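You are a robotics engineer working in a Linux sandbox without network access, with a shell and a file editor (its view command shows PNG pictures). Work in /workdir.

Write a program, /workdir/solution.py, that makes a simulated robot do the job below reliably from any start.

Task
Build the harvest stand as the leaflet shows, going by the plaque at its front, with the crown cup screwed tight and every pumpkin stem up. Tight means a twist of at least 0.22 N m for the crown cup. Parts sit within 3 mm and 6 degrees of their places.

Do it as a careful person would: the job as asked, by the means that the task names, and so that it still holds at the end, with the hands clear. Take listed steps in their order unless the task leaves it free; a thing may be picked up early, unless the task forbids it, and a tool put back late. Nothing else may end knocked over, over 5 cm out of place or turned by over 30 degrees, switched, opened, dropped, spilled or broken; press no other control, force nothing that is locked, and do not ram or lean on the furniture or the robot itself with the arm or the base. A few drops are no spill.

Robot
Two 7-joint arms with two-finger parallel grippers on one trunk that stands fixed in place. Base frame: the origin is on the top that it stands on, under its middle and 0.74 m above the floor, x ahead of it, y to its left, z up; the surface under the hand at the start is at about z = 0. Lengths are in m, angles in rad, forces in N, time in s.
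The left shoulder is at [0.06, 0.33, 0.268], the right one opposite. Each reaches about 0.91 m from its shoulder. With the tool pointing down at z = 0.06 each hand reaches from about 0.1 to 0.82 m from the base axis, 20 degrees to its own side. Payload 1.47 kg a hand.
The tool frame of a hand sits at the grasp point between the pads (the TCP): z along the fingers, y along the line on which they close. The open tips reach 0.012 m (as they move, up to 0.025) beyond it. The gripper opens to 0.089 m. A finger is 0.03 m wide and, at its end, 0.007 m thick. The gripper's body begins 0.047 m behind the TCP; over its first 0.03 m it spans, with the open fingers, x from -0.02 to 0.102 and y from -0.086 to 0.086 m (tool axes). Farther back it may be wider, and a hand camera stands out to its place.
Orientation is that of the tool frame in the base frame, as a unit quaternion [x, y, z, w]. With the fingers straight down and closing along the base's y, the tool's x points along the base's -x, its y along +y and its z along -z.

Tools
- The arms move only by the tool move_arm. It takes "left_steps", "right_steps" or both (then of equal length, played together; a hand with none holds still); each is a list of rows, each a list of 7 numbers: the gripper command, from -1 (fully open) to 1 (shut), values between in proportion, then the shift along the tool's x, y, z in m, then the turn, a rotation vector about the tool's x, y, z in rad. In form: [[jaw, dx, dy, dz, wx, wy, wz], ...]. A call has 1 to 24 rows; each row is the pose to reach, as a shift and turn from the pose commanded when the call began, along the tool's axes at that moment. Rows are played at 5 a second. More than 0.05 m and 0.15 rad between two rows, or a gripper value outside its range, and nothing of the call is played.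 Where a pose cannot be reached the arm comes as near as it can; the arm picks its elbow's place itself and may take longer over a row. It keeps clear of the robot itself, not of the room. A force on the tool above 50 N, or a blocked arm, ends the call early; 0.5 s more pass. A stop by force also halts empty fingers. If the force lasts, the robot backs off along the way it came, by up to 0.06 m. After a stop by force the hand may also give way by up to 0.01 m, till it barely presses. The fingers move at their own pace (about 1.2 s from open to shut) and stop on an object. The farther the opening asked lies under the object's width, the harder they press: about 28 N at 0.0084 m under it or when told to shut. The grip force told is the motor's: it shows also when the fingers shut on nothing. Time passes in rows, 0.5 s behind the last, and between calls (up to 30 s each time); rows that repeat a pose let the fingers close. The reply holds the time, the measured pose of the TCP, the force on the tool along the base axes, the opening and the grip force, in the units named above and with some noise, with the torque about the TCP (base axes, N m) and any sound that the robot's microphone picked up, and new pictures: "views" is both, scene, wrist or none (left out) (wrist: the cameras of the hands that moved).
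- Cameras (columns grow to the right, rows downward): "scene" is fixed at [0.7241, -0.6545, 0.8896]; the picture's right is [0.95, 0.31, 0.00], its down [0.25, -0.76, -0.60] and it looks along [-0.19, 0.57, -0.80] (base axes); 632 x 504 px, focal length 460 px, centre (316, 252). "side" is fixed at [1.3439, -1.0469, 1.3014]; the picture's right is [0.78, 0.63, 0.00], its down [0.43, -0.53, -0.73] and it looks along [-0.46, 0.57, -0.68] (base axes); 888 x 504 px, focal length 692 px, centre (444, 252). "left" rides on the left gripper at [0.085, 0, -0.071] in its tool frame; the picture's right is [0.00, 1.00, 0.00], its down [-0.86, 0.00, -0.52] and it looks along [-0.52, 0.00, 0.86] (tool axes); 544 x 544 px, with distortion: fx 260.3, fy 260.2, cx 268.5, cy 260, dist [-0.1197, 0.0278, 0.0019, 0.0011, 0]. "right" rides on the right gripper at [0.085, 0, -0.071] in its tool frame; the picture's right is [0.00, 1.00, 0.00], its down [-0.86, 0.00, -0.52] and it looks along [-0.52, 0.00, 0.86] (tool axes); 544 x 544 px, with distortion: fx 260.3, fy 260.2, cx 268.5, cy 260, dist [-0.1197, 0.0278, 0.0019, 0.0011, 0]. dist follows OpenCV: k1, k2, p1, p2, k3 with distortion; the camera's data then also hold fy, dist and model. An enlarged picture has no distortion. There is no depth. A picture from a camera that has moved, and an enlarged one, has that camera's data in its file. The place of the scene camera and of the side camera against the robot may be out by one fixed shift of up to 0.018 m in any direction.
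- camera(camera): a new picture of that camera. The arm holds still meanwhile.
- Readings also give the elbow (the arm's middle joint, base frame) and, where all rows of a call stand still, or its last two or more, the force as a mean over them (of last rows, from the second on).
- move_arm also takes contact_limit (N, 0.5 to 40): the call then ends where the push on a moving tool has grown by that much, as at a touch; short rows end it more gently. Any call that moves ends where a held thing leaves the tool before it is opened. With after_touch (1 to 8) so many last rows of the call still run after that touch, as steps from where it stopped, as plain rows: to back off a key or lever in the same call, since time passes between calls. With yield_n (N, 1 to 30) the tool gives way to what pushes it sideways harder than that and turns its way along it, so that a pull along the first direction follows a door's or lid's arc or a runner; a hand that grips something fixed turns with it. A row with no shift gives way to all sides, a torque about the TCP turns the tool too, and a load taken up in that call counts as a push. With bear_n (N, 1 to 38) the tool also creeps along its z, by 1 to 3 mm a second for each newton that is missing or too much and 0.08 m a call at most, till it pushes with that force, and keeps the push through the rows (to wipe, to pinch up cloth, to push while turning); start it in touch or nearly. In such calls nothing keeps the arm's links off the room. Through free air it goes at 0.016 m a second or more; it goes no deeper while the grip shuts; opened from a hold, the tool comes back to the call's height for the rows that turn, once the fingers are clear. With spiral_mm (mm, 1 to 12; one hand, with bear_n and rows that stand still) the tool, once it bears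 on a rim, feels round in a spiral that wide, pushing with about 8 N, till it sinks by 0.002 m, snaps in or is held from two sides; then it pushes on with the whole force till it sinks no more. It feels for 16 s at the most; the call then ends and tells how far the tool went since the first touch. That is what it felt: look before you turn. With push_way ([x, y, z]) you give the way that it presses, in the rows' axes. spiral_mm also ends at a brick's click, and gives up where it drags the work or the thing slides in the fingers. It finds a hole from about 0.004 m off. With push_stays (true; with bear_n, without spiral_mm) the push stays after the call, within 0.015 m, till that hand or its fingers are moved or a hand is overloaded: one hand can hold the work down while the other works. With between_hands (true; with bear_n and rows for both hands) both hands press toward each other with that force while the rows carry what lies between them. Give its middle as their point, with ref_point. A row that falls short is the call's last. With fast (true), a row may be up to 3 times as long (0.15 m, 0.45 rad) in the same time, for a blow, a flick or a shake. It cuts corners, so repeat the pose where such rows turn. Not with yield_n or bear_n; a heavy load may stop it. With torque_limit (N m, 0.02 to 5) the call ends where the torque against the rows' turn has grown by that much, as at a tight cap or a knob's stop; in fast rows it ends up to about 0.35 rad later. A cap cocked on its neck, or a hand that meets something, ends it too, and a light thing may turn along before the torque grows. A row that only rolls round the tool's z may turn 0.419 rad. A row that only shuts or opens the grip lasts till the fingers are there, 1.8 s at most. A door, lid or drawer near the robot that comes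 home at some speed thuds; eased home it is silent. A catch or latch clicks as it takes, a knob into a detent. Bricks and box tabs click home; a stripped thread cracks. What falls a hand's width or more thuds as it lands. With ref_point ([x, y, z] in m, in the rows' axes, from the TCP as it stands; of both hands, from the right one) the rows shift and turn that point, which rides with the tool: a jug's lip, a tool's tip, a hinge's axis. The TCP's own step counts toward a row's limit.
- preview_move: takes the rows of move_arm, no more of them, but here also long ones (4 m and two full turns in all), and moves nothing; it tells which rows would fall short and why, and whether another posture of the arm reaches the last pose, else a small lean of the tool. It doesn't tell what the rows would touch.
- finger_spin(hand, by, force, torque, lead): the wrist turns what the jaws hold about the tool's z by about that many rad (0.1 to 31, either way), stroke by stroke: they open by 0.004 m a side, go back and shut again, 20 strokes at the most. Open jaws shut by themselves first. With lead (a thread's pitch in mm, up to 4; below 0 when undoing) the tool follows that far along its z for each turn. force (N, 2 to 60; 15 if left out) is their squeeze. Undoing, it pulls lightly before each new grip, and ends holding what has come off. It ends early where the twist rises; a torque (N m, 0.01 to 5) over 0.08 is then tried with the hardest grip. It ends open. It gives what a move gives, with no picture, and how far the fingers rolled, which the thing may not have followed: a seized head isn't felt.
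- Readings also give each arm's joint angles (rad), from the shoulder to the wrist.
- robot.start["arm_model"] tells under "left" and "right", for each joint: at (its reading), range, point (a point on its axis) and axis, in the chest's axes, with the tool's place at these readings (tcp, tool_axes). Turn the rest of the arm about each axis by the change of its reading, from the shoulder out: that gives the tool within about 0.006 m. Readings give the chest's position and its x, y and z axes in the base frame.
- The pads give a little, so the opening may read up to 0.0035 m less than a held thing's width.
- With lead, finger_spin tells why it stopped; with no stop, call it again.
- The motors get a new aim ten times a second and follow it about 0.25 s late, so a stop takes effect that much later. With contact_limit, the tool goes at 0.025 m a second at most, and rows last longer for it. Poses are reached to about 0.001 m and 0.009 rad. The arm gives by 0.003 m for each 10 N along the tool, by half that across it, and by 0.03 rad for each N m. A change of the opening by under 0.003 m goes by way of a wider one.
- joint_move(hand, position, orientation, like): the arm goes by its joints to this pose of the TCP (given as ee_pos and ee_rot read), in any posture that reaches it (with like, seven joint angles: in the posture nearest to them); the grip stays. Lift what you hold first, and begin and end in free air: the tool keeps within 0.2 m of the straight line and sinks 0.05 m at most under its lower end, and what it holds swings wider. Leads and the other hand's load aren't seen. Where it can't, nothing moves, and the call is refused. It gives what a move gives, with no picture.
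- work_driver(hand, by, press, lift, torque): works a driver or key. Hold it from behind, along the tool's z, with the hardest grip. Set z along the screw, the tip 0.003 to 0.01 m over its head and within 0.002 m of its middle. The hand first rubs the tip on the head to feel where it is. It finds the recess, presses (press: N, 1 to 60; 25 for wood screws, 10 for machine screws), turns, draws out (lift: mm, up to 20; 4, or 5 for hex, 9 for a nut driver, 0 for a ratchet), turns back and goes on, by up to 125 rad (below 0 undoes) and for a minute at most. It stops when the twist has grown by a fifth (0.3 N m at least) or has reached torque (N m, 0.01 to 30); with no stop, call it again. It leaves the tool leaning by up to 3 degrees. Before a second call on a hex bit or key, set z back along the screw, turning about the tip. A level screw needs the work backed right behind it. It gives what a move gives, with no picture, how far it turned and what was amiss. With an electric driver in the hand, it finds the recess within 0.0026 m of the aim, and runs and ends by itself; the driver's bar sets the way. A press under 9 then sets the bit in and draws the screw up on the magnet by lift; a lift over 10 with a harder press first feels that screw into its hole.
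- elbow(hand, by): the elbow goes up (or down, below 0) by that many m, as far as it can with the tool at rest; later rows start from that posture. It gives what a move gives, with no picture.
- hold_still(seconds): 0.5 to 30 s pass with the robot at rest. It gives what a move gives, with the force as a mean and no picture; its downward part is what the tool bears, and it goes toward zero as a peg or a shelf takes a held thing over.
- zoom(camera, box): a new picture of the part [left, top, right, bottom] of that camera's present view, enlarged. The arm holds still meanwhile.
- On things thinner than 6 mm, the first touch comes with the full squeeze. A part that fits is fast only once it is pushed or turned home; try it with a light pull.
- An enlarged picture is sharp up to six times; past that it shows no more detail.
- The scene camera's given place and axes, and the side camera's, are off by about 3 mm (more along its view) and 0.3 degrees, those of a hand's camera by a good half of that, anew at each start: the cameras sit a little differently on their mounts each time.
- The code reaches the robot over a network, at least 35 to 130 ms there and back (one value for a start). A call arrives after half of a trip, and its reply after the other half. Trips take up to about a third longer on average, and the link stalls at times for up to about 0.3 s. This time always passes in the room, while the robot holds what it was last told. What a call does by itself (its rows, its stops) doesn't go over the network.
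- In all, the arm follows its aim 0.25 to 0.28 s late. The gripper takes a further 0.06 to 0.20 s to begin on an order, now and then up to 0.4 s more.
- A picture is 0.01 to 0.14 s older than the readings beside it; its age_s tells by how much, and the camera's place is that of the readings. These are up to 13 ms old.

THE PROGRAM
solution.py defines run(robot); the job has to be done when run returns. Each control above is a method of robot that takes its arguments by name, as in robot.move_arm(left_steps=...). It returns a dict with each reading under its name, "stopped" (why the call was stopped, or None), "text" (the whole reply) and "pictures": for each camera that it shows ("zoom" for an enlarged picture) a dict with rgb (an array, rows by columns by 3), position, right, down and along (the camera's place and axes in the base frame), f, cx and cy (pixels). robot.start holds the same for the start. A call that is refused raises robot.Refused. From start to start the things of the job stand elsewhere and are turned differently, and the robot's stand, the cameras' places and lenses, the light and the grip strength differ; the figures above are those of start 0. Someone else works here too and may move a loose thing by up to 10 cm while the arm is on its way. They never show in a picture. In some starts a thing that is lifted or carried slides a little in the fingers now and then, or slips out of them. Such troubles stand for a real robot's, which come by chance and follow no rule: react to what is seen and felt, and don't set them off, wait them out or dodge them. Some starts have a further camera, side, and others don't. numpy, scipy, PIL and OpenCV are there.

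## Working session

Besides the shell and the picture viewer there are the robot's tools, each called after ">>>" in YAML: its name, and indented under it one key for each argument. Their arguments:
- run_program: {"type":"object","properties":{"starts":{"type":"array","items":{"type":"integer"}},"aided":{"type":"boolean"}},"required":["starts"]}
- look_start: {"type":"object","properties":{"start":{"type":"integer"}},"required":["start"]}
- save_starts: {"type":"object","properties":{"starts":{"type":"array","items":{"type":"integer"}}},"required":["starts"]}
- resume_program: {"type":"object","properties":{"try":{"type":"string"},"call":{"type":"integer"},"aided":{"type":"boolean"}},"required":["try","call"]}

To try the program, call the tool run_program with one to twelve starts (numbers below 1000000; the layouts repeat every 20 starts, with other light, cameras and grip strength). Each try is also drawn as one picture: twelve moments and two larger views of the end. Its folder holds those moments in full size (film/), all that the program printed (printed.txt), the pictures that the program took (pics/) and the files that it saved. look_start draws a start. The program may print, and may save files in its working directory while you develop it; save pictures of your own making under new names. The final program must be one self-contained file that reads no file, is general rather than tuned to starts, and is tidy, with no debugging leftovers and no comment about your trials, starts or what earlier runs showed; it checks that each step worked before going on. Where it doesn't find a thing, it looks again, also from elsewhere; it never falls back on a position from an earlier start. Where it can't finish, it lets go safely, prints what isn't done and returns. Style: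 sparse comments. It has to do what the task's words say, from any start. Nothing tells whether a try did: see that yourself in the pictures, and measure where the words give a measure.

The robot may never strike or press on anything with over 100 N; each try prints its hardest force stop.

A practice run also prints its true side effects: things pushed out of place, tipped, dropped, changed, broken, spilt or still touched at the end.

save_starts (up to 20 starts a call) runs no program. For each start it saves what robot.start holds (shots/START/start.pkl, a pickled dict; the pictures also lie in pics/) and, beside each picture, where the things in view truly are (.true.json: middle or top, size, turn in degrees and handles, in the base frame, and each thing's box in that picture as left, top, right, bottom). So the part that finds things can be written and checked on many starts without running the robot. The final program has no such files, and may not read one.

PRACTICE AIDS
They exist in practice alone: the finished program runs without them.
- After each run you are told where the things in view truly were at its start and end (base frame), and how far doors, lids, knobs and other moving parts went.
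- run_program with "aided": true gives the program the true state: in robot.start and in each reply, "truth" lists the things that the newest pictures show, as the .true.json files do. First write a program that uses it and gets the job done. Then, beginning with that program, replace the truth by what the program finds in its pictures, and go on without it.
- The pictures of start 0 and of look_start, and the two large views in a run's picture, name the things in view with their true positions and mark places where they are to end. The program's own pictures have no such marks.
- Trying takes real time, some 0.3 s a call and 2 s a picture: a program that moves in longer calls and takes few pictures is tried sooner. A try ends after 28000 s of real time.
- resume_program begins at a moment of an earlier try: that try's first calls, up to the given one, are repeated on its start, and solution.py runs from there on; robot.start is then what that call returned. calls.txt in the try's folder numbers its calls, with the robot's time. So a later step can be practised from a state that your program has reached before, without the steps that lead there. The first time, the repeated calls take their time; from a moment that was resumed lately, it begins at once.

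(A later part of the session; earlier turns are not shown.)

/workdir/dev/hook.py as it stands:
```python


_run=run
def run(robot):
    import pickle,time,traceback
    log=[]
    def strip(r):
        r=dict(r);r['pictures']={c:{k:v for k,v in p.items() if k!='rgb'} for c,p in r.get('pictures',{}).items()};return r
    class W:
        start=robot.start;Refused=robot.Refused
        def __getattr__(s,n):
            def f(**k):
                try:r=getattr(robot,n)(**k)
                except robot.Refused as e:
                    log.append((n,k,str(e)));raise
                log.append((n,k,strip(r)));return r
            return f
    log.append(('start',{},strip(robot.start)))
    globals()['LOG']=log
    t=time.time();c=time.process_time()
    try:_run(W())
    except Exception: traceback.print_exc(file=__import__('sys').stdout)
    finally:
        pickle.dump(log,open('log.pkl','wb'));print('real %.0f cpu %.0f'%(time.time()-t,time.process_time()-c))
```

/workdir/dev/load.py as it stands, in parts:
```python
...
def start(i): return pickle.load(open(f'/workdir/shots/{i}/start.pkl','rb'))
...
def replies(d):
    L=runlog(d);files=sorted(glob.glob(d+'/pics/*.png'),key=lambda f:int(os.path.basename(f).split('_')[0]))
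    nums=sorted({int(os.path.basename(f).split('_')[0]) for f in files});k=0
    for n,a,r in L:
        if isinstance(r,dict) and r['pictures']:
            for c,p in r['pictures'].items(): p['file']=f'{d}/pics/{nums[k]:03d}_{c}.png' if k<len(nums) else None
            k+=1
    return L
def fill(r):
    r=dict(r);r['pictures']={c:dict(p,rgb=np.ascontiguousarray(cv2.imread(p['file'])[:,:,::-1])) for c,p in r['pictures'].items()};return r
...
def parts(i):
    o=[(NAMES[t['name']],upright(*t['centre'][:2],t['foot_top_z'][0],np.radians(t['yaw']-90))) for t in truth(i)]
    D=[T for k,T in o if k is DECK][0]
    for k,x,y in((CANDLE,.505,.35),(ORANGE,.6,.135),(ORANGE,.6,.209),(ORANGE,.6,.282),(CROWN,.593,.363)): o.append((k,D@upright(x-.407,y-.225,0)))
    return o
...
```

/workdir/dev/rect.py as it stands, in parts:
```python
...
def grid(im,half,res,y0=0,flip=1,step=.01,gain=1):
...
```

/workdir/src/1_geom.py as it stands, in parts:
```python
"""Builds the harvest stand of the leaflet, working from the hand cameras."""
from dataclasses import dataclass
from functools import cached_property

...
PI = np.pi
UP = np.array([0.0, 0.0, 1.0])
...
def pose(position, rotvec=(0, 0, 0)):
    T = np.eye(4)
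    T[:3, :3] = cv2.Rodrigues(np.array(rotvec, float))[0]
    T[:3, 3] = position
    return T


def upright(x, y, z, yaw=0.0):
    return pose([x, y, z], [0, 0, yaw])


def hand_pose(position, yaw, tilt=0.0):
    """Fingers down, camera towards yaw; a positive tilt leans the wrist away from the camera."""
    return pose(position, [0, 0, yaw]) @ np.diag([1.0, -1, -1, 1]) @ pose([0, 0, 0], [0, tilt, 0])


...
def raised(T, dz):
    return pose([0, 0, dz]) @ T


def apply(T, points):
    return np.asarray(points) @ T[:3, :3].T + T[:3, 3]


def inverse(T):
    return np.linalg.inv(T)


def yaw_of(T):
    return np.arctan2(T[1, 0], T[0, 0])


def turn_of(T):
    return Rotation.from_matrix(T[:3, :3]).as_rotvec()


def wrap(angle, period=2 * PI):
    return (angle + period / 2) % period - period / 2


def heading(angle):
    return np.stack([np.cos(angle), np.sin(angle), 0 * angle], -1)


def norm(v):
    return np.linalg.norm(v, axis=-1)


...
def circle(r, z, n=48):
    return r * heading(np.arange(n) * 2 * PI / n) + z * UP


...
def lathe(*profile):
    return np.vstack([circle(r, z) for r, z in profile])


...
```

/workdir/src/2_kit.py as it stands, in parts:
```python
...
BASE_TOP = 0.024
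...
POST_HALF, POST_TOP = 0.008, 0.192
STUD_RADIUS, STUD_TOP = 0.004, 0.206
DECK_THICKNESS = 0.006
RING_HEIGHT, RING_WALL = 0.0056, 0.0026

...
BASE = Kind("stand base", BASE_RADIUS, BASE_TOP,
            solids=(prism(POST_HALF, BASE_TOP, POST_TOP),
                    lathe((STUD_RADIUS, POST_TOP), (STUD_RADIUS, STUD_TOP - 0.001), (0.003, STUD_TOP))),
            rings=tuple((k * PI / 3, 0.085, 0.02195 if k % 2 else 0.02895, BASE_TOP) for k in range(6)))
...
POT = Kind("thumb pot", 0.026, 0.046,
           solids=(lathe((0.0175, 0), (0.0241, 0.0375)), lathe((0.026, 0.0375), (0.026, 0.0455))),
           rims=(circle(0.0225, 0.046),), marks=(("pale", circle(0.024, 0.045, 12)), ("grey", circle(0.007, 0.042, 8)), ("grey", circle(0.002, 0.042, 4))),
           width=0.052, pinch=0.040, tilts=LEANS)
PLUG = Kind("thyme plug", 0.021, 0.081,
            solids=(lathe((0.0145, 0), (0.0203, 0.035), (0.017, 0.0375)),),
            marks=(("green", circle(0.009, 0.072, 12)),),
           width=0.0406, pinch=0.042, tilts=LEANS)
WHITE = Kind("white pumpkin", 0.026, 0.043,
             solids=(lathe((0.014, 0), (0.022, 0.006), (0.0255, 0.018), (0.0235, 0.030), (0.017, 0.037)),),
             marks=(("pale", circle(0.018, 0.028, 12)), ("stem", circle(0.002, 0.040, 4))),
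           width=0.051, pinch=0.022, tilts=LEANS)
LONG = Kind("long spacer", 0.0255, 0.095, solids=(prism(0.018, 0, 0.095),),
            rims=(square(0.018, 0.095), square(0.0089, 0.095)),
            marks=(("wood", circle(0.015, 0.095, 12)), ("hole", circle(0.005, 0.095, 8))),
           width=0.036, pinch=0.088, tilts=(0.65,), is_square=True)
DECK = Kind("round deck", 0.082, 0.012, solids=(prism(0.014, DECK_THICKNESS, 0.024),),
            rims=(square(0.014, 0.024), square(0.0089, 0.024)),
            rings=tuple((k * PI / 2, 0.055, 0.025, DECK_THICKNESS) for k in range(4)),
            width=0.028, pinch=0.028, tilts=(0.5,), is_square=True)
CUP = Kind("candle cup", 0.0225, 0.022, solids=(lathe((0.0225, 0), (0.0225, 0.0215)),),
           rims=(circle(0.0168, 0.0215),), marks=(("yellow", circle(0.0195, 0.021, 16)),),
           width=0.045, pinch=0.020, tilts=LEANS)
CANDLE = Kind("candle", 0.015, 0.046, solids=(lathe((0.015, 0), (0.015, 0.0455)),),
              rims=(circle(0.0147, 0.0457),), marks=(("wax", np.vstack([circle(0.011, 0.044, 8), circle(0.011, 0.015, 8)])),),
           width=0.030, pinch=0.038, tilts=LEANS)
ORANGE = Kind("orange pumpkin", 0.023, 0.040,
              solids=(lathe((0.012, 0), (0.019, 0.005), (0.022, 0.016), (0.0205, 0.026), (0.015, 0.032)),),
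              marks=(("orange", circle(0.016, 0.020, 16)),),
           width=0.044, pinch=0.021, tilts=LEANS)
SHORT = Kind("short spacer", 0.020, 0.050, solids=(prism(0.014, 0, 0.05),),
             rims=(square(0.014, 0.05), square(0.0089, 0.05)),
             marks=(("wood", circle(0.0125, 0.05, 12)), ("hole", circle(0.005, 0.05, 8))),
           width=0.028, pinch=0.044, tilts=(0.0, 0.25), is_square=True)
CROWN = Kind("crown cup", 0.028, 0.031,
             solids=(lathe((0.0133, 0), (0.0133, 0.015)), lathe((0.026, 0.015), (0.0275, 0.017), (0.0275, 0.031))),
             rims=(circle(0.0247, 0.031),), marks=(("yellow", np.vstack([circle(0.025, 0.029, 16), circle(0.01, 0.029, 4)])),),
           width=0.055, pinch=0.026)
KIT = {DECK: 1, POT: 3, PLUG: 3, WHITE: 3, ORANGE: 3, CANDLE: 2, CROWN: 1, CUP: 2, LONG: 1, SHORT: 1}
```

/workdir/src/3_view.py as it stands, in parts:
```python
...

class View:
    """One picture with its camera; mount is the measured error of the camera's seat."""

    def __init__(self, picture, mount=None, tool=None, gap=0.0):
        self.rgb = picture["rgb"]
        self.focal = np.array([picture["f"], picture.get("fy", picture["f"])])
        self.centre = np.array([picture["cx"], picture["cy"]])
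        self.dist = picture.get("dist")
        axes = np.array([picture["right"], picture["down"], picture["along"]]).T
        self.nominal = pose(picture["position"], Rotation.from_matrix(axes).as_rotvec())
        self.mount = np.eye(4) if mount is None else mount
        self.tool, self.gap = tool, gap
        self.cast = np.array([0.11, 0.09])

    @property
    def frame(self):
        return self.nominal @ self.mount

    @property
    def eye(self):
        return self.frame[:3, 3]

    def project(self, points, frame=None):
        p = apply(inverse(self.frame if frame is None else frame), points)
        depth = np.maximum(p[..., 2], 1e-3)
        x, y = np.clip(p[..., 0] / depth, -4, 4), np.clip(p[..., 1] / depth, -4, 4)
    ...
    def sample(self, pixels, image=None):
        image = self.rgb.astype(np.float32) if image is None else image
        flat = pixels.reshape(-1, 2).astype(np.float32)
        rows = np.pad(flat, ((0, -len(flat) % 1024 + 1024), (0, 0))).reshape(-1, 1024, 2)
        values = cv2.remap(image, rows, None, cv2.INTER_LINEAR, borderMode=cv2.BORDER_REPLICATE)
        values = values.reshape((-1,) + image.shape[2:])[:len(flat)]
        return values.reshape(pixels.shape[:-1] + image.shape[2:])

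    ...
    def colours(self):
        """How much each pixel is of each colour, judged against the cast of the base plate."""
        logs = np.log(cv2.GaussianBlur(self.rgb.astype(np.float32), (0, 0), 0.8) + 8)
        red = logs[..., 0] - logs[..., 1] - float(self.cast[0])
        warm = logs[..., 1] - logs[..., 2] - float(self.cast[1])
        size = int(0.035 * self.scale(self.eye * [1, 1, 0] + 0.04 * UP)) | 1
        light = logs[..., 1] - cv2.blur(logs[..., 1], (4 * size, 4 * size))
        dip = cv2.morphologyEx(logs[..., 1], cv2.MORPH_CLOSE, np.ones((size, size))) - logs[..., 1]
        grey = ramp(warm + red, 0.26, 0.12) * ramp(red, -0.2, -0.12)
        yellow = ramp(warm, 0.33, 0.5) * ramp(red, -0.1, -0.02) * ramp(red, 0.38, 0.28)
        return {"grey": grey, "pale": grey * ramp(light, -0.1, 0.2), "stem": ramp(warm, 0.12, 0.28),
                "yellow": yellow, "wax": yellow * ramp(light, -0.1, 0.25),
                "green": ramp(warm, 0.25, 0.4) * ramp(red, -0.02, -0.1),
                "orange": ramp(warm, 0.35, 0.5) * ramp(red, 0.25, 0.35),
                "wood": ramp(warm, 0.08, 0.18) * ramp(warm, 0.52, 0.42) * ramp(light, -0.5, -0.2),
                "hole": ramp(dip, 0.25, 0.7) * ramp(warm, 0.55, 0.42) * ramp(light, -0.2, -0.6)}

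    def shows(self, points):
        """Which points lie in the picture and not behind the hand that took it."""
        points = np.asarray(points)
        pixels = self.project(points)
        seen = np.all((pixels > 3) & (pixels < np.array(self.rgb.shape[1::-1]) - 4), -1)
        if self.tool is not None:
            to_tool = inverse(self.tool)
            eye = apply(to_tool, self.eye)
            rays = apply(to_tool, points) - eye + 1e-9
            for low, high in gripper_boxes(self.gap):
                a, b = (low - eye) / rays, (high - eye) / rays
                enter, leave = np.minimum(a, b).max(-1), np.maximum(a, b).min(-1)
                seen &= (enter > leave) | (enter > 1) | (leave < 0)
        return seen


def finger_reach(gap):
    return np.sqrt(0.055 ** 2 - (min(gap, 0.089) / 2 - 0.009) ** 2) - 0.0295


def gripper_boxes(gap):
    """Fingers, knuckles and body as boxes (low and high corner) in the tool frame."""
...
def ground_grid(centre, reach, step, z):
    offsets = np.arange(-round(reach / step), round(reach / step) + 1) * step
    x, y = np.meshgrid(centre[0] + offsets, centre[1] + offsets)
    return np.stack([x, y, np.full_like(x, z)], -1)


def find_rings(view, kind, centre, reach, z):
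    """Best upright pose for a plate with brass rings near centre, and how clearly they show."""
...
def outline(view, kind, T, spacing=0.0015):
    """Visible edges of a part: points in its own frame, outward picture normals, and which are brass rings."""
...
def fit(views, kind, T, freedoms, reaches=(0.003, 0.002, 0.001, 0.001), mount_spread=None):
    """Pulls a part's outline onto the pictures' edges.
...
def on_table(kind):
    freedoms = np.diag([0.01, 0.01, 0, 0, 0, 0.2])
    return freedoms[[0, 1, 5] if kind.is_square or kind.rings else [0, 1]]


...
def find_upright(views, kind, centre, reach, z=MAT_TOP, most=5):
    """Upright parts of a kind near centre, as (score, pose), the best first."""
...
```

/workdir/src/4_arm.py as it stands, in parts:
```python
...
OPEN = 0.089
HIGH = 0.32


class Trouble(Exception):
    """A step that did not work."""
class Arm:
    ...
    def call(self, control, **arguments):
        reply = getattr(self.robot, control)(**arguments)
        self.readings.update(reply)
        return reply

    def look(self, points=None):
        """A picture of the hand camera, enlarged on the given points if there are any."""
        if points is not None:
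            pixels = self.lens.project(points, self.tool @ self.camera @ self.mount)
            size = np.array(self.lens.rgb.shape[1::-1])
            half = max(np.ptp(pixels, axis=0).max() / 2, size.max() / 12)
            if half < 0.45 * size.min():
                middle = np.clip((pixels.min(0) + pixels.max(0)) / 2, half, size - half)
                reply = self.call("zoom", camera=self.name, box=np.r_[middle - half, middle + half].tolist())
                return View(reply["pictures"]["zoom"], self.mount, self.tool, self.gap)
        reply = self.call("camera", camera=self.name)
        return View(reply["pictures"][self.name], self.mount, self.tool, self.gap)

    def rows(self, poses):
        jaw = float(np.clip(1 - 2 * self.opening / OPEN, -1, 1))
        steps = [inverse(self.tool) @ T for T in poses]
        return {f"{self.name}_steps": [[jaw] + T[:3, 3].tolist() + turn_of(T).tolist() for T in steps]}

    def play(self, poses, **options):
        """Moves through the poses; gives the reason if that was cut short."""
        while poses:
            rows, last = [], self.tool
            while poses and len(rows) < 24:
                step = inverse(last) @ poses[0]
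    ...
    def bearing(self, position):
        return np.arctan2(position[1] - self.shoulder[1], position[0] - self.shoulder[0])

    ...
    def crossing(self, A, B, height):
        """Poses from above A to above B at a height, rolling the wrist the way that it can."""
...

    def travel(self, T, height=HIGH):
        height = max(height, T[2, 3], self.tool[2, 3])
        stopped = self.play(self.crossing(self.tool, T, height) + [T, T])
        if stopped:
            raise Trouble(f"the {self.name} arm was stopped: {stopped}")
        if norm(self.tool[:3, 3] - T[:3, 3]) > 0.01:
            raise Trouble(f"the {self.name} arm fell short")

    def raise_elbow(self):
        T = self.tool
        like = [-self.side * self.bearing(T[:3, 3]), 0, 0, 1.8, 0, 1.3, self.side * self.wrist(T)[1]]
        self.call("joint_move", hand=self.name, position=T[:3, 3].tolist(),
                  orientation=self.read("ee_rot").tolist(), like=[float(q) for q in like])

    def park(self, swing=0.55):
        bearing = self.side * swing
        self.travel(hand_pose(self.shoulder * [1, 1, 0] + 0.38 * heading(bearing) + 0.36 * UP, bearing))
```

```bash
cd /workdir; cat > dev/ed.py <<'E'
def sub(f,*pairs):
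    f='/workdir/'+f;s=open(f).read()
    for a,b in zip(pairs[::2],pairs[1::2]):
        assert s.count(a)==1,(s.count(a),a)
        s=s.replace(a,b)
    open(f,'w').write(s)
def between(f,a,b,new):
    f='/workdir/'+f;s=open(f).read();assert s.count(a)==1,(s.count(a),a)
    i=s.index(a);j=s.index(b,i+1) if b else len(s)
    open(f,'w').write(s[:i]+new+s[j:])
E
cd dev; python3 - <<'E'
from ed import *
sub('src/2_kit.py','pinch=0.088','pinch=0.081','pinch=0.028, tilts=(0.5,)','pinch=0.0225, tilts=(0.5,)','pinch=0.042','pinch=0.041',
'RING_HEIGHT, RING','POT_FLOOR, CUP_FLOOR, CROWN_FLOOR = 0.004, 0.004, 0.019\nRING_HEIGHT, RING')
between('src/3_view.py','class View:','    @property\n    def frame','''class View:
    """One picture with its camera. For a hand camera, arm supplies the corrections that are known."""

    def __init__(self, picture, arm=None):
        self.rgb = picture["rgb"].astype(np.float32)
        self.focal = np.array([picture["f"], picture.get("fy", picture["f"])])
        self.centre = np.array([picture["cx"], picture["cy"]])
        self.dist = picture.get("dist")
        axes = np.array([picture["right"], picture["down"], picture["along"]]).T
        self.nominal = pose(picture["position"], Rotation.from_matrix(axes).as_rotvec())
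        self.mount, self.cast, self.tool, self.gap = np.eye(4), PLATE_CAST, None, 0.0
        self.hiders = []
        if arm:
            self.nominal[:3, 3] -= arm.camera_shift
            self.mount, self.cast, self.gap = arm.mount, arm.cast, arm.gap
            self.tool = self.nominal @ inverse(arm.camera)

''')
sub('src/3_view.py','self.rgb.astype(np.float32) if image','self.rgb if image','GaussianBlur(self.rgb.astype(np.float32)','GaussianBlur(self.rgb',
'class View:','PLATE_CAST = (0.11, 0.09)\n\n\nclass View:',
'''                seen &= (enter > leave) | (enter > 1) | (leave < 0)
''','''                seen &= (enter > leave) | (enter > 1) | (leave < 0)
        rays = self.eye - points + 1e-9
        for x, y, radius, low, high in self.hiders:
            aside = [x, y] - points[..., :2]
            first = np.maximum((low - points[..., 2]) / rays[..., 2], 0)
            last = (high - points[..., 2]) / rays[..., 2]
            nearest = np.clip(np.sum(aside * rays[..., :2], -1) / norm(rays[..., :2]) ** 2, first, last)
            seen &= (last < first) | (norm(aside - nearest[..., None] * rays[..., :2]) > radius)
''','not behind the hand that took it.','behind neither the hand nor one of the hiders (upright cylinders).')
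between('src/4_arm.py','        self.mount = np.eye(4)','    @property\n    def gap','''        self.mount, self.cast = np.eye(4), PLATE_CAST
        given = View(robot.start["pictures"][name]).nominal
        self.camera = pose(CAMERA_SEAT, turn_of(inverse(self.tool) @ given))
        self.camera_shift = given[:3, 3] - apply(self.tool, CAMERA_SEAT)
        self.lens = View(robot.start["pictures"][name], self)

    def read(self, what):
        return np.array(self.readings[f"{self.name}_{what}"])

    @property
    def tool(self):
        return pose(self.read("ee_pos"), Rotation.from_quat(self.read("ee_rot")).as_rotvec())

''')
between('src/4_arm.py','    def look(','    def rows','''    def look(self, points=None):
        """A picture of the hand camera, enlarged on the given points if there are any."""
        size = np.array(self.lens.rgb.shape[1::-1])
        pixels = np.array([0 * size, size]) if points is None else self.view_from(self.tool).project(points)
        pixels = np.clip(pixels, 0, size)
        half = max(np.ptp(pixels, axis=0).max() / 2, size.max() / 12)
        if half < 0.45 * size.min():
            middle = np.clip((pixels.min(0) + pixels.max(0)) / 2, half, size - half)
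            box = np.r_[middle - half, middle + half].tolist()
            view = View(self.call("zoom", camera=self.name, box=box)["pictures"]["zoom"], self)
        else:
            view = View(self.call("camera", camera=self.name)["pictures"][self.name], self)
        self.readings[f"{self.name}_ee_pos"] = view.tool[:3, 3]
        self.readings[f"{self.name}_ee_rot"] = Rotation.from_rotvec(turn_of(view.tool)).as_quat()
        return view

    def view_from(self, T):
        """The camera as it would stand with the tool at T."""
        view = copy(self.lens)
        view.tool, view.nominal, view.mount, view.gap = T, T @ self.camera, self.mount, self.gap
        return view

''')
sub('src/4_arm.py','HIGH = 0.32\n','HIGH = 0.32\nPAD = 0.012\nCAMERA_SEAT = (0.085, 0.0, -0.071)\n')
between('src/4_arm.py','    def travel(','    def raise_elbow','''    def move(self, *poses, **options):
        stopped = self.play([*poses, poses[-1]], **options)
        if stopped:
            raise Trouble(f"the {self.name} arm was stopped: {stopped}")
        if norm(self.tool[:3, 3] - poses[-1][:3, 3]) > 0.01:
            raise Trouble(f"the {self.name} arm fell short")

    def settle(self, T, within=0.0004):
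        for _ in range(3):
            miss = inverse(self.tool) @ T
            if norm(miss[:3, 3]) + 0.05 * norm(turn_of(miss)) < within:
                break
            self.move(T, T)

    def set_opening(self, opening):
        self.opening = min(opening, OPEN)
        self.play([self.tool] * 2)

''')
sub('src/4_arm.py','''        self.travel(hand_pose(self.shoulder * [1, 1, 0] + 0.38 * heading(bearing) + 0.36 * UP, bearing))
''','''        T = hand_pose(self.shoulder * [1, 1, 0] + 0.38 * heading(bearing) + 0.36 * UP, bearing)
        if norm(T[:3, 3] - self.tool[:3, 3]) > 0.02:
            self.move(*self.crossing(self.tool, T, T[2, 3]))
''')
sub('src/1_geom.py','from dataclasses','from copy import copy\nfrom dataclasses')
E
cd ..; cat > src/5_plan.py <<'E'
# ---------------------------------------------------------------- keeping clear

@dataclass(eq=False)
class Part:
    kind: Kind
    pose: np.ndarray
    support: "Part" = None

    @property
    def foot(self):
        return self.pose[:3, 3]

    def cylinders(self):
        """Upright cylinders (x, y, radius, bottom, top) that hold the part."""
        x, y, z = self.foot
        body = [(x, y, self.kind.radius, z, z + self.kind.height)]
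        if self.kind is BASE:
            return body + [(x, y, 0.010, z, z + POST_TOP), (x, y, STUD_RADIUS, z, z + STUD_TOP)]
        return body + [(x, y, 0.018, z, z + 0.024)] * (self.kind is DECK)


def bounds(kind, T, margin=0.0):
    return apply(T, lathe((kind.radius + margin, -margin / 2), (kind.radius + margin, kind.height + margin / 2)))


def hand_points(gap):
    """Points over the hand, its camera and the wrist, in the tool frame."""
    boxes = gripper_boxes(gap) + [([-0.030, -0.052, -0.11], [0.030, 0.052, -0.09]),
                                  ([-0.056, -0.020, -0.11], [-0.030, 0.020, -0.08]),
                                  ([0.074, -0.013, -0.09], [0.108, 0.013, -0.062]),
                                  ([0.045, -0.006, -0.10], [0.060, 0.006, -0.09])]
    clouds = [lathe((0.041, -0.13), (0.045, -0.17), (0.05, -0.21), (0.05, -0.28))[::3]]
    for low, high in boxes:
        axes = [np.linspace(a, b, int((b - a) / 0.025) + 2) for a, b in zip(low, high)]
        clouds.append(np.stack(np.meshgrid(*axes), -1).reshape(-1, 3))
    return np.vstack(clouds)


def clearance(points, cylinders):
    c = np.array(cylinders)
    aside = norm(points[:, None, :2] - c[:, :2]) - c[:, 2]
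    return np.maximum(aside, points[:, 2:] - c[:, 4]).min()


def ceiling(points, cylinders, margin):
    c = np.array(cylinders)
    return ((norm(points[:, None, :2] - c[:, :2]) < c[:, 2] + margin) * c[:, 4]).max(1)


class Clutter:
    """Heights of pale things that are not of the kit, such as the leaflet, carved out of several pictures."""
    STEP = 0.01

    def __init__(self, views, parts):
        self.grid = ground_grid([0.4, 0.0], 0.7, self.STEP, 0.0)
        known = np.any([norm(self.grid - p.foot) < p.kind.radius + 0.03 for p in parts], 0)
        masks = [self.pale_mask(view, parts) for view in views]
        heights = np.zeros(self.grid.shape[:2], np.float32)
        for z in np.arange(0.02, 0.29, 0.02):
            points = self.grid + z * UP
            seen = np.array([view.shows(points) for view in views])
            pale = np.array([view.sample(view.project(points), mask) > 0.5 for view, mask in zip(views, masks)])
            heights[(seen.sum(0) > 1) & np.all(pale | ~seen, 0) & ~known] = z
        heights = cv2.morphologyEx(heights, cv2.MORPH_OPEN, np.ones((2, 2)))
        self.heights = cv2.dilate(heights, cv2.getStructuringElement(cv2.MORPH_ELLIPSE, (7, 7)))

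    @staticmethod
    def pale_mask(view, parts):
        mask = (view.colours["grey"] > 0.5).astype(np.uint8)
        for part in parts:
            if view.shows(bounds(part.kind, part.pose)).any():
                pixels = view.project(bounds(part.kind, part.pose, 0.006))
                cv2.fillConvexPoly(mask, cv2.convexHull(pixels.astype(np.int32)), 0)
        return (cv2.blur(mask.astype(np.float32), (15, 15)) > 0.3).astype(np.float32)

    def at(self, points):
        cells = np.round((points[:, :2] - self.grid[0, 0, :2]) / self.STEP).astype(int)
        col, row = np.clip(cells, 0, len(self.grid) - 1).T
        return self.heights[row, col]


def grip_pose(kind, foot, yaw, tilt):
    return hand_pose(foot + (kind.pinch + 0.01 * abs(tilt)) * UP, yaw, tilt) @ pose([0, 0, -PAD])


E
cat > src/6_job.py <<'E'
# ---------------------------------------------------------------- the job

MOUNT_SPREAD = np.array([0.003, 0.003, 0.004, 0.004, 0.004, 0.004])
WIDE_SEARCH = (0.006, 0.004, 0.003, 0.002, 0.001, 0.001)


def dbg(*a):  #DBG
    print(len(globals().get("LOG", [])), *[np.round(x, 2).tolist() if isinstance(x, (np.ndarray, float)) else x for x in a])  #DBG
class Builder:
    def __init__(self, robot):
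        self.robot = robot
        readings = dict(robot.start)
        self.arms = [Arm(robot, readings, name) for name in ("left", "right")]
        self.parts = []
        self.base = None
        self.clutter = None
        self.held = None
        self.in_hand = None

    # ---- moving

    def obstacles(self, without=None):
        robot = [(-0.03, 0.0, 0.07, 0.0, 0.2)] + [(*arm.shoulder[:2], 0.065, 0.0, 0.34) for arm in self.arms]
        return robot + [c for part in self.parts if part not in (without, self.held) for c in part.cylinders()]

    def make_room(self, arm, T):
        other = next(a for a in self.arms if a is not arm)
        crowded = min(norm((P[:3, 3] - other.shoulder)[:2]) for P in (T, arm.tool)) < 0.4
        if crowded or other.side * other.bearing(other.tool[:3, 3]) < 0.5:
            other.park(PI / 2 if crowded else 0.55)

    def travel(self, arm, T):
        """Goes up, across and down to T, over whatever stands in the way."""
        self.make_room(arm, T)
        height = max(arm.tool[2, 3], T[2, 3])
        if self.clutter is None:
            height = max(height, HIGH)
        else:
            body = hand_points(arm.gap)
            if self.held:
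                body = np.vstack([body, bounds(self.held.kind, self.in_hand)[::3], self.in_hand[:3, 3]])
            points = np.vstack([apply(P, body) for P in arm.crossing(arm.tool, T, 0.0)])
            tops = np.maximum(ceiling(points, self.obstacles(), 0.02), self.clutter.at(points))
            height = max(height, min((tops + 0.025 - points[:, 2]).max(), 0.36))
        arm.move(*arm.crossing(arm.tool, T, height)[:1], *arm.crossing(arm.tool, T, height), raised(T, height - T[2, 3]), T)

    @staticmethod
    def viewpoint(arm, target, yaw, height, standoff):
        """An easy pose with the camera about standoff from the target in the direction yaw."""
        def place(turn, extra, tilt):
            eye = [target[0], target[1], height] + (standoff + extra) * heading(yaw + turn)
            return hand_pose(eye, yaw + turn, tilt) @ pose(-arm.camera[:3, 3])

        def cost(option):
            turn, extra, tilt = option
            return 3 * arm.strain(place(*option)) + abs(turn) + 5 * abs(extra) + tilt

        return place(*min(product(np.arange(-12, 13) * 0.25, (-0.04, 0, 0.05, 0.1, 0.15), (0, 0.2, 0.4)), key=cost))

    # ---- looking

    def calibrate(self, arm):
        """Measures the hand camera's seat and colour cast, and the base, from three sides of the base."""
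        views, wide = [], []
        for turn, standoff in ((1.9, 0.06), (0.0, 0.12), (-1.9, 0.09)):
            yaw = arm.bearing(self.base.foot) - arm.side * turn
            self.travel(arm, self.viewpoint(arm, self.base.foot, yaw, 0.38, standoff))
            wide.append(arm.look())
            views.append(arm.look(apply(self.base.pose, lathe((0.125, 0.02), (0.015, 0.21)))))
        score, guess = find_rings(views[1], BASE, self.base.foot, 0.03, 0.0)
        results = []
        for third in range(3):
            for view in views:
                view.mount = np.eye(4)
            T, match = fit(views, BASE, guess @ upright(0, 0, 0, third * 2 * PI / 3), on_table(BASE), WIDE_SEARCH, MOUNT_SPREAD)
            results.append((match, T, views[0].mount))
        match, self.base.pose, arm.mount = max(results, key=lambda result: result[0])
        plate = apply(self.base.pose, circle(0.04, BASE_TOP))
        logs = np.log(np.median([view.sample(view.project(plate)) for view in views], (0, 1)) + 8)
        arm.cast = -np.diff(logs)
        for view in wide:
            view.mount, view.cast = arm.mount, arm.cast
        dbg("calib", arm.name, score, np.array([r[0] for r in results]), self.base.foot * 1000, np.degrees(yaw_of(self.base.pose)), arm.mount[:3, 3] * 1000, turn_of(arm.mount) * 1000)  #DBG
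        return wide

    def register(self, views, centre, reach):
        """Adds the parts that the pictures show and that are still missing."""
        missing = {kind: n - sum(p.kind is kind for p in self.parts) for kind, n in KIT.items()}
        found = [(score + (kind is DECK), kind, T) for kind in KIT if missing[kind]
                 for score, T in find_upright(views, kind, centre, reach) if score > 0.55]
        for score, kind, T in sorted(found, key=lambda f: -f[0]):
            free = all(norm((T[:3, 3] - p.foot)[:2]) > 0.8 * (kind.radius + p.kind.radius) for p in self.parts)
            if missing[kind] and free:
                missing[kind] -= 1
                self.parts.append(Part(kind, T))

    def survey(self):
        views = [arm.lens for arm in self.arms] + [View(self.robot.start["pictures"]["scene"])]
        score, T = max((find_rings(view, BASE, [0.45, 0.0], 0.45, 0.0) for view in views), key=lambda f: f[0])
        self.base = Part(BASE, T)
        self.parts.append(self.base)
        wide = []
        for arm in self.arms:
            if arm.tool[2, 3] < HIGH:
                arm.move(raised(arm.tool, HIGH - arm.tool[2, 3]))
        for arm in self.arms:
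            wide += self.calibrate(arm)
            front = yaw_of(self.base.pose)
            target = self.base.foot + 0.31 * heading(front + arm.side * PI / 2)
            views = []
            for turn in (-1.0, 0.3):
                self.travel(arm, self.viewpoint(arm, target, front + arm.side * turn, 0.45, 0.1))
                wide.append(arm.look())
                views.append(arm.look(target + circle(0.22, 0.05)))
            self.register(views, target, 0.27)
        self.clutter = Clutter(wide, self.parts)
        dbg("parts", len(self.parts))  #DBG

    def look_at(self, arm, part, margin=0.01, also=()):
        view = arm.look(np.vstack([bounds(part.kind, part.pose, margin), *also]))
        self.hide_others(view, part)
        return view

    def hide_others(self, view, part):
        view.hiders = []
        for other in self.parts:
            if other is self.held:
                other.pose = view.tool @ self.in_hand
            if other is not part:
                view.hiders += [(x, y, r + 0.001, low + 0.004, high) for x, y, r, low, high in other.cylinders()
                                if high > part.foot[2] + 0.008]

    def shift(self, part, T):
        """Notes a new pose for a part and for all that it carries."""
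        change = T @ inverse(part.pose)
        part.pose = T
        for other in self.parts:
            if other.support is part:
                self.shift(other, change @ other.pose)

    def measure_held(self, view):
        kind = self.held.kind
        view.hiders = []
        freedoms = [[0.004, 0, 0, 0, 0, 0], [0, 0.001, 0, 0, 0, 0], [0, 0, 0.004, 0, 0, 0]]
        if kind not in (WHITE, ORANGE):
            freedoms.append([-0.1 * kind.pinch, 0, 0, 0, 0.1, 0])
        T, match = fit([view], kind, view.tool @ self.in_hand, freedoms, (0.004, 0.003, 0.002, 0.001, 0.001, 0.0006))
        change = inverse(view.tool @ self.in_hand) @ T
        dbg("   held", change[:3, 3] * 1000, np.degrees(turn_of(change)[1]), match)  #DBG
        self.in_hand = inverse(view.tool) @ T

    # ---- choosing a grip

    def awkwardness(self, arm, T, body, cylinders, rise):
        points = apply(T, body)
        tight = max(0.0, 0.02 - clearance(points, cylinders)) / 0.008
        buried = np.clip((self.clutter.at(points) - points[:, 2]).max() / 0.02, 0, 3)
        strain = max(arm.strain(T), arm.strain(raised(T, rise)))
        return tight ** 2 + buried + 2 * strain + 20 * (strain > 1)

    def best_yaw(self, arm, part, T, tilt, spare, rise, liked):
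        """The cost and the hand's yaw for holding the part where it stands at T."""
        kind, foot = part.kind, T[:3, 3]
        body = hand_points(kind.width + spare)
        cylinders = [c for c in self.obstacles(part) if c[4] > foot[2] + 0.012
                     and (norm(c[:2] - foot[:2]) > 0.01 or c[2] < 0.012)]
        yaws = yaw_of(T) + np.arange(0, 2 * PI, PI / 2 if kind.is_square else PI / 18)
        return min((self.awkwardness(arm, grip_pose(kind, foot, yaw, tilt), body, cylinders, rise)
                    + 0.1 * abs(wrap(yaw - liked)), yaw) for yaw in yaws)

    def plan(self, part, target):
        options = []
        for arm, tilt in product(self.arms, part.kind.tilts):
            place_cost, place_yaw = self.best_yaw(arm, part, target, tilt, 0.012, 0.12, arm.bearing(target[:3, 3]))
            pick_cost, pick_yaw = self.best_yaw(arm, part, part.pose, tilt, 0.022, 0.12, arm.bearing(part.foot))
            cost = place_cost + pick_cost + 2 * abs(tilt) + norm((part.foot - arm.shoulder)[:2])
            options.append((cost, arm, tilt, pick_yaw, place_yaw))
        return min(options, key=lambda option: option[0])

    # ---- handling

    def pick(self, arm, part, yaw, tilt):
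        kind = part.kind
        turn = yaw - yaw_of(part.pose)
        arm.opening = kind.width + 0.022
        hover = kind.height - kind.pinch + 0.028 + 0.012 * (kind is DECK)
        self.travel(arm, raised(grip_pose(kind, part.foot, yaw, tilt), hover + 0.07))
        far = self.look_at(arm, part, 0.03)
        found = find_upright([far], kind, part.foot, 0.015, part.foot[2], 1)
        if not found or found[0][0] < 0.45:
            raise Trouble(f"the {kind.name} is not where it was {found}")
        T = found[0][1]
        part.pose = upright(*T[:3, 3], yaw_of(part.pose) + wrap(yaw_of(T) - yaw_of(part.pose), PI / 2))
        arm.move(raised(grip_pose(kind, part.foot, yaw, tilt), hover))
        near = self.look_at(arm, part)
        part.pose, match = fit([far, near], kind, part.pose, on_table(kind))
        dbg("  pick", part.foot * 1000, found[0][0], match, "free z", fit([far, near], kind, part.pose, np.eye(6)[:3] * .01)[0][2, 3] * 1000)  #DBG
        if kind.is_square:
            yaw = yaw_of(part.pose) + turn
        grip = grip_pose(kind, part.foot, yaw, tilt)
        arm.move(raised(grip, hover), grip, contact_limit=5)
        arm.set_opening(kind.width - 0.014)
        dbg("   gap", arm.gap * 1000, float(arm.read("finger_force")), (inverse(grip) @ arm.tool)[:3, 3] * 1000)  #DBG
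        self.held, self.in_hand = part, inverse(arm.tool) @ upright(*part.foot, yaw)
        self.measure_held(self.look_at(arm, part))  #DBG
        arm.move(raised(arm.tool, 0.01), raised(arm.tool, 0.03))

    def place(self, arm, support, seat, yaw, entry):
        part, kind = self.held, self.held.kind
        turn = upright(0, 0, 0, yaw - yaw_of(support.pose))

        def aim(height):
            return raised(support.pose @ pose(seat) @ turn @ inverse(self.in_hand), height)

        self.travel(arm, aim(entry + (0.02 if kind.is_square else 0.07)))
        view = self.look_at(arm, support, also=[bounds(kind, arm.tool @ self.in_hand, 0.01)])
        T, match = fit([view], support.kind, support.pose, on_table(support.kind))
        dbg("   support", (T - support.pose)[:2, 3] * 1000, np.degrees(yaw_of(inverse(support.pose) @ T)), match, len(outline(view, support.kind, T)[0]))  #DBG
        if match > 0.5 and len(outline(view, support.kind, T)[0]) > 60:
            self.shift(support, T)
        self.measure_held(view)
        arm.move(aim(entry + 0.008))
        self.measure_held(arm.look(bounds(kind, arm.tool @ self.in_hand, 0.012)))
        arm.settle(aim(entry + 0.004))
        end = 0.016 if kind is PLUG else -0.001
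        if kind is PLUG:
            lowest = apply(aim(0), hand_points(arm.gap))[:, 2].min()
            end = support.foot[2] + POT.height + 0.001 - lowest
        if kind is CROWN:
            raise Trouble("crown")
        heights = np.r_[np.arange(entry + 0.002, max(entry - 0.004, end), -0.002), np.arange(entry - 0.02, end + 0.008, -0.02), end + 0.004, end + 0.002, end, end]
        stopped = arm.play([aim(h) for h in sorted(heights, reverse=True)], contact_limit=4)
        left = (arm.tool - aim(0))[:3, 3]
        dbg("   down", stopped, left * 1000, arm.read("ft_force"))  #DBG
        if left[2] > end + 0.004:
            raise Trouble("not seated")
        arm.set_opening(kind.width + 0.012)
        self.held, part.support, part.pose = None, support, support.pose @ pose(seat)
        arm.move(raised(arm.tool, 0.02), raised(arm.tool, kind.height - kind.pinch + 0.06 + 0.06 * (kind is DECK)))
        view = self.look_at(arm, part, 0.02)
        T, match = fit([view], kind, part.pose, on_table(kind))
        dbg("   check", (T - part.pose)[:2, 3] * 1000, np.degrees(yaw_of(inverse(part.pose) @ T)), match)  #DBG
        if match > 0.4:
            part.pose = T

    def install(self, kind, support, seat, entry):
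        """Sets one part of a kind at seat (in the support's frame); it meets the support entry above that."""
        part = min((p for p in self.parts if p.kind is kind and p.support is None),
                   key=lambda p: norm(p.foot - self.base.foot))
        cost, arm, tilt, pick_yaw, place_yaw = self.plan(part, support.pose @ pose(seat))
        dbg(kind.name, arm.name, cost, "tilt", tilt, np.degrees(wrap(np.array([pick_yaw, place_yaw]))))  #DBG
        self.pick(arm, part, pick_yaw, tilt)
        self.place(arm, support, seat, place_yaw, entry)
        return part

    def build(self):
        def rings(kind):
            return [distance * heading(bearing) + foot * UP for bearing, distance, _, foot in kind.rings]

        def on_post(kind, z):
            return self.install(kind, self.base, z * UP, STUD_TOP - z)

        self.survey()
        pots = [self.install(POT, self.base, seat, RING_HEIGHT) for seat in rings(BASE)[1::2]]
        for pot in pots:
            self.install(PLUG, pot, POT_FLOOR * UP, POT.height - POT_FLOOR)
        for seat in rings(BASE)[::2]:
            self.install(WHITE, self.base, seat, RING_HEIGHT)
        on_post(LONG, BASE_TOP)
        deck = on_post(DECK, BASE_TOP + LONG.height)
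        cups = [self.install(CUP, deck, seat, RING_HEIGHT) for seat in rings(DECK)[1::2]]
        for cup in cups:
            self.install(CANDLE, cup, CUP_FLOOR * UP, CUP.height - CUP_FLOOR)
        for seat in rings(DECK)[::2]:
            self.install(ORANGE, deck, seat, RING_HEIGHT)
        on_post(SHORT, 0.143)
        crown = on_post(CROWN, 0.193)
        self.install(ORANGE, crown, CROWN_FLOOR * UP, CROWN.height - CROWN_FLOOR)


def run(robot):
    Builder(robot).build()
E
sed -i 's/^from functools import cached_property/&\nfrom itertools import product/' src/1_geom.py
cat > dev/mk.sh <<'E'
cd /workdir
if [ "$1" = final ]; then cat src/*.py | grep -v '#DBG' > solution.py; else cat src/*.py $@ dev/hook.py > solution.py; fi
python3 -c "import solution"
E
cat > dev/fake.py <<'E'
# replays a logged try offline
from load import *
class Diverged(BaseException): pass
class Replay:
    class Refused(Exception): pass
    def __init__(s,d,stop=None):
        s.L=replies(d);s.start=fill(s.L[0][2]);s.i=1;s.stop=stop or len(s.L)
        import load;load.LOG=s.log=[0]
    def __getattr__(s,n):
        def f(**k):
            if s.i>=s.stop or s.L[s.i][0]!=n: raise Diverged(s.i,n)
            r=s.L[s.i][2];s.i+=1;s.log.append(0)
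            if isinstance(r,str): raise s.Refused(r)
            return fill(r)
        return f
E
sh dev/mk.sh
```

```text
(no output)
```

>>> run_program:
  starts: [0]
  aided: true

```text
start 0: the program ran to its end; ended at 360 s after 227 calls; force stops 0; side effects: harvest long is still touched; picture: runs/007_start0/film.png
truly, at the start (base frame, m): stand base middle [0.475, -0.045, 0.103], turned 90.0 degrees; thumb pot middle [0.586, -0.462, 0.031], turned 94.0 degrees; thyme plug middle [0.497, -0.467, 0.049], turned 94.0 degrees; baby pumpkin middle [0.397, -0.474, 0.029], turned 94.0 degrees; thumb pot middle [0.58, -0.367, 0.031], turned 94.0 degrees; thyme plug middle [0.491, -0.372, 0.049], turned 94.0 degrees; baby pumpkin middle [0.391, -0.379, 0.029], turned 134.0 degrees; thumb pot middle [0.574, -0.272, 0.031], turned 94.0 degrees; thyme plug middle [0.485, -0.277, 0.049], turned 94.0 degrees; baby pumpkin middle [0.385, -0.284, 0.029], turned 174.0 degrees; long spacer middle [0.347, 0.382, 0.056], turned 90.0 degrees; short spacer middle [0.417, 0.382, 0.033], turned 90.0 degrees; round deck middle [0.404, 0.242, 0.02], turned 90.0 degrees; candle cup middle [0.522, 0.157, 0.019], turned 90.0 degrees; beeswax candle middle [0.522, 0.305, 0.031], turned 90.0 degrees; candle cup middle [0.522, 0.232, 0.019], turned 90.0 degrees
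truly, at the end (base frame, m): stand base middle [0.475, -0.045, 0.103], turned 90.0 degrees; thumb pot middle [0.516, -0.118, 0.047], turned 84.0 degrees; thyme plug middle [0.517, -0.117, 0.07], turned 92.0 degrees; baby pumpkin middle [0.432, -0.118, 0.045], turned 103.0 degrees; thumb pot middle [0.391, -0.046, 0.047], turned 153.0 degrees; thyme plug middle [0.392, -0.045, 0.07], turned 158.0 degrees; baby pumpkin middle [0.434, 0.03, 0.045], turned -136.0 degrees; thumb pot middle [0.518, 0.028, 0.047], turned 124.0 degrees; thyme plug middle [0.517, 0.027, 0.07], turned -25.0 degrees; baby pumpkin middle [0.562, -0.045, 0.045], turned 131.0 degrees; long spacer middle [0.388, 0.316, 0.308], turned 60.0 degrees; short spacer middle [0.417, 0.382, 0.033], turned 90.0 degrees; round deck middle [0.404, 0.242, 0.02], turned 90.0 degrees; candle cup middle [0.522, 0.157, 0.019], turned 90.0 degrees; beeswax candle middle [0.522, 0.305, 0.031], turned 90.0 degrees; candle cup middle [0.522, 0.232, 0.019], turned 90.0 degrees
0.3, -0.95] -0.0 0.43
175    down None [0.27, -0.57, -1.01] [-0.3, 0.0, -0.6]
178    check [3.41, -0.01] 0.0 0.46
178 white pumpkin right 7.28 tilt -0.26 [30.0, 119.85]
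182   pick [392.77, -377.39, 8.0] 0.71 0.57 free z 7.42
184    gap 50.6 28.0 [1.8, -0.09, 0.03]
185    held [-0.24, 0.15, -1.26] -0.0 0.65
189    support [-1.09, 0.09] 0.16 0.89 143
189    held [-2.48, -0.51, -1.05] 0.0 0.47
191    held [1.15, 0.17, 0.54] -0.0 0.49
195    down None [1.31, 0.89, -1.67] [0.3, -0.5, -0.2]
198    check [0.18, 2.07] -0.0 0.56
198 white pumpkin right 7.71 tilt 0.0 [-20.0, -9.99]
203   pick [399.25, -474.07, 8.0] 0.66 0.48 free z 9.35
205    gap 51.3 28.0 [-0.82, 2.56, -0.6]
206    held [-0.32, -1.72, -2.11] -0.0 0.57
209    support [1.26, -0.35] -0.08 0.65 372
209    held [0.97, -0.23, 1.06] -0.0 0.54
211    held [-0.3, -0.0, -0.86] 0.0 0.5
215    down None [1.45, 0.8, -0.81] [0.3, -0.5, -0.1]
218    check [0.78, 1.07] 0.0 0.5
218 long spacer left 8.48 tilt 0.65 [89.9, -90.07]
223   pick [347.21, 382.19, 8.0] 1.0 1.0 free z 6.0
225    gap 35.6 27.7 [-1.43, 1.45, 0.49]
226    held [-2.27, -1.92, -1.43] 1.3 0.98
Traceback (most recent call last):
  File "solution.py", line 1011, in run
    try:_run(W())
        ~~~~^^^^^
  File "solution.py", line 990, in run
    Builder(robot).build()
    ~~~~~~~~~~~~~~~~~~~~^^
  File "solution.py", line 977, in build
    on_post(LONG, BASE_TOP)
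    ~~~~~~~^^^^^^^^^^^^^^^^
  File "solution.py", line 969, in on_post
    return self.install(kind, self.base, z * UP, STUD_TOP - z)
           ~~~~~~~~~~~~^^^^^^^^^^^^^^^^^^^^^^^^^^^^^^^^^^^^^^^
  File "solution.py", line 961, in install
    self.place(arm, support, seat, place_yaw, entry)
    ~~~~~~~~~~^^^^^^^^^^^^^^^^^^^^^^^^^^^^^^^^^^^^^^
  File "solution.py", line 923, in place
    self.travel(arm, aim(entry + (0.02 if kind.is_square else 0.07)))
    ~~~~~~~~~~~^^^^^^^^^^^^^^^^^^^^^^^^^^^^^^^^^^^^^^^^^^^^^^^^^^^^^^
  File "solution.py", line 753, in travel
    arm.move(*arm.crossing(arm.tool, T, height)[:1], *arm.crossing(arm.tool, T, height), raised(T, height - T[2, 3]), T)
    ~~~~~~~~^^^^^^^^^^^^^^^^^^^^^^^^^^^^^^^^^^^^^^^^^^^^^^^^^^^^^^^^^^^^^^^^^^^^^^^^^^^^^^^^^^^^^^^^^^^^^^^^^^^^^^^^^^^^
  File "solution.py", line 596, in move
    raise Trouble(f"the {self.name} arm was stopped: {stopped}")
<run_path>.Trouble: the left arm was stopped: stopped in row 12 (left hand): the arm was blocked (upper arm on something outside); the commanded pose is now the measured one
real 285 cpu 16
```

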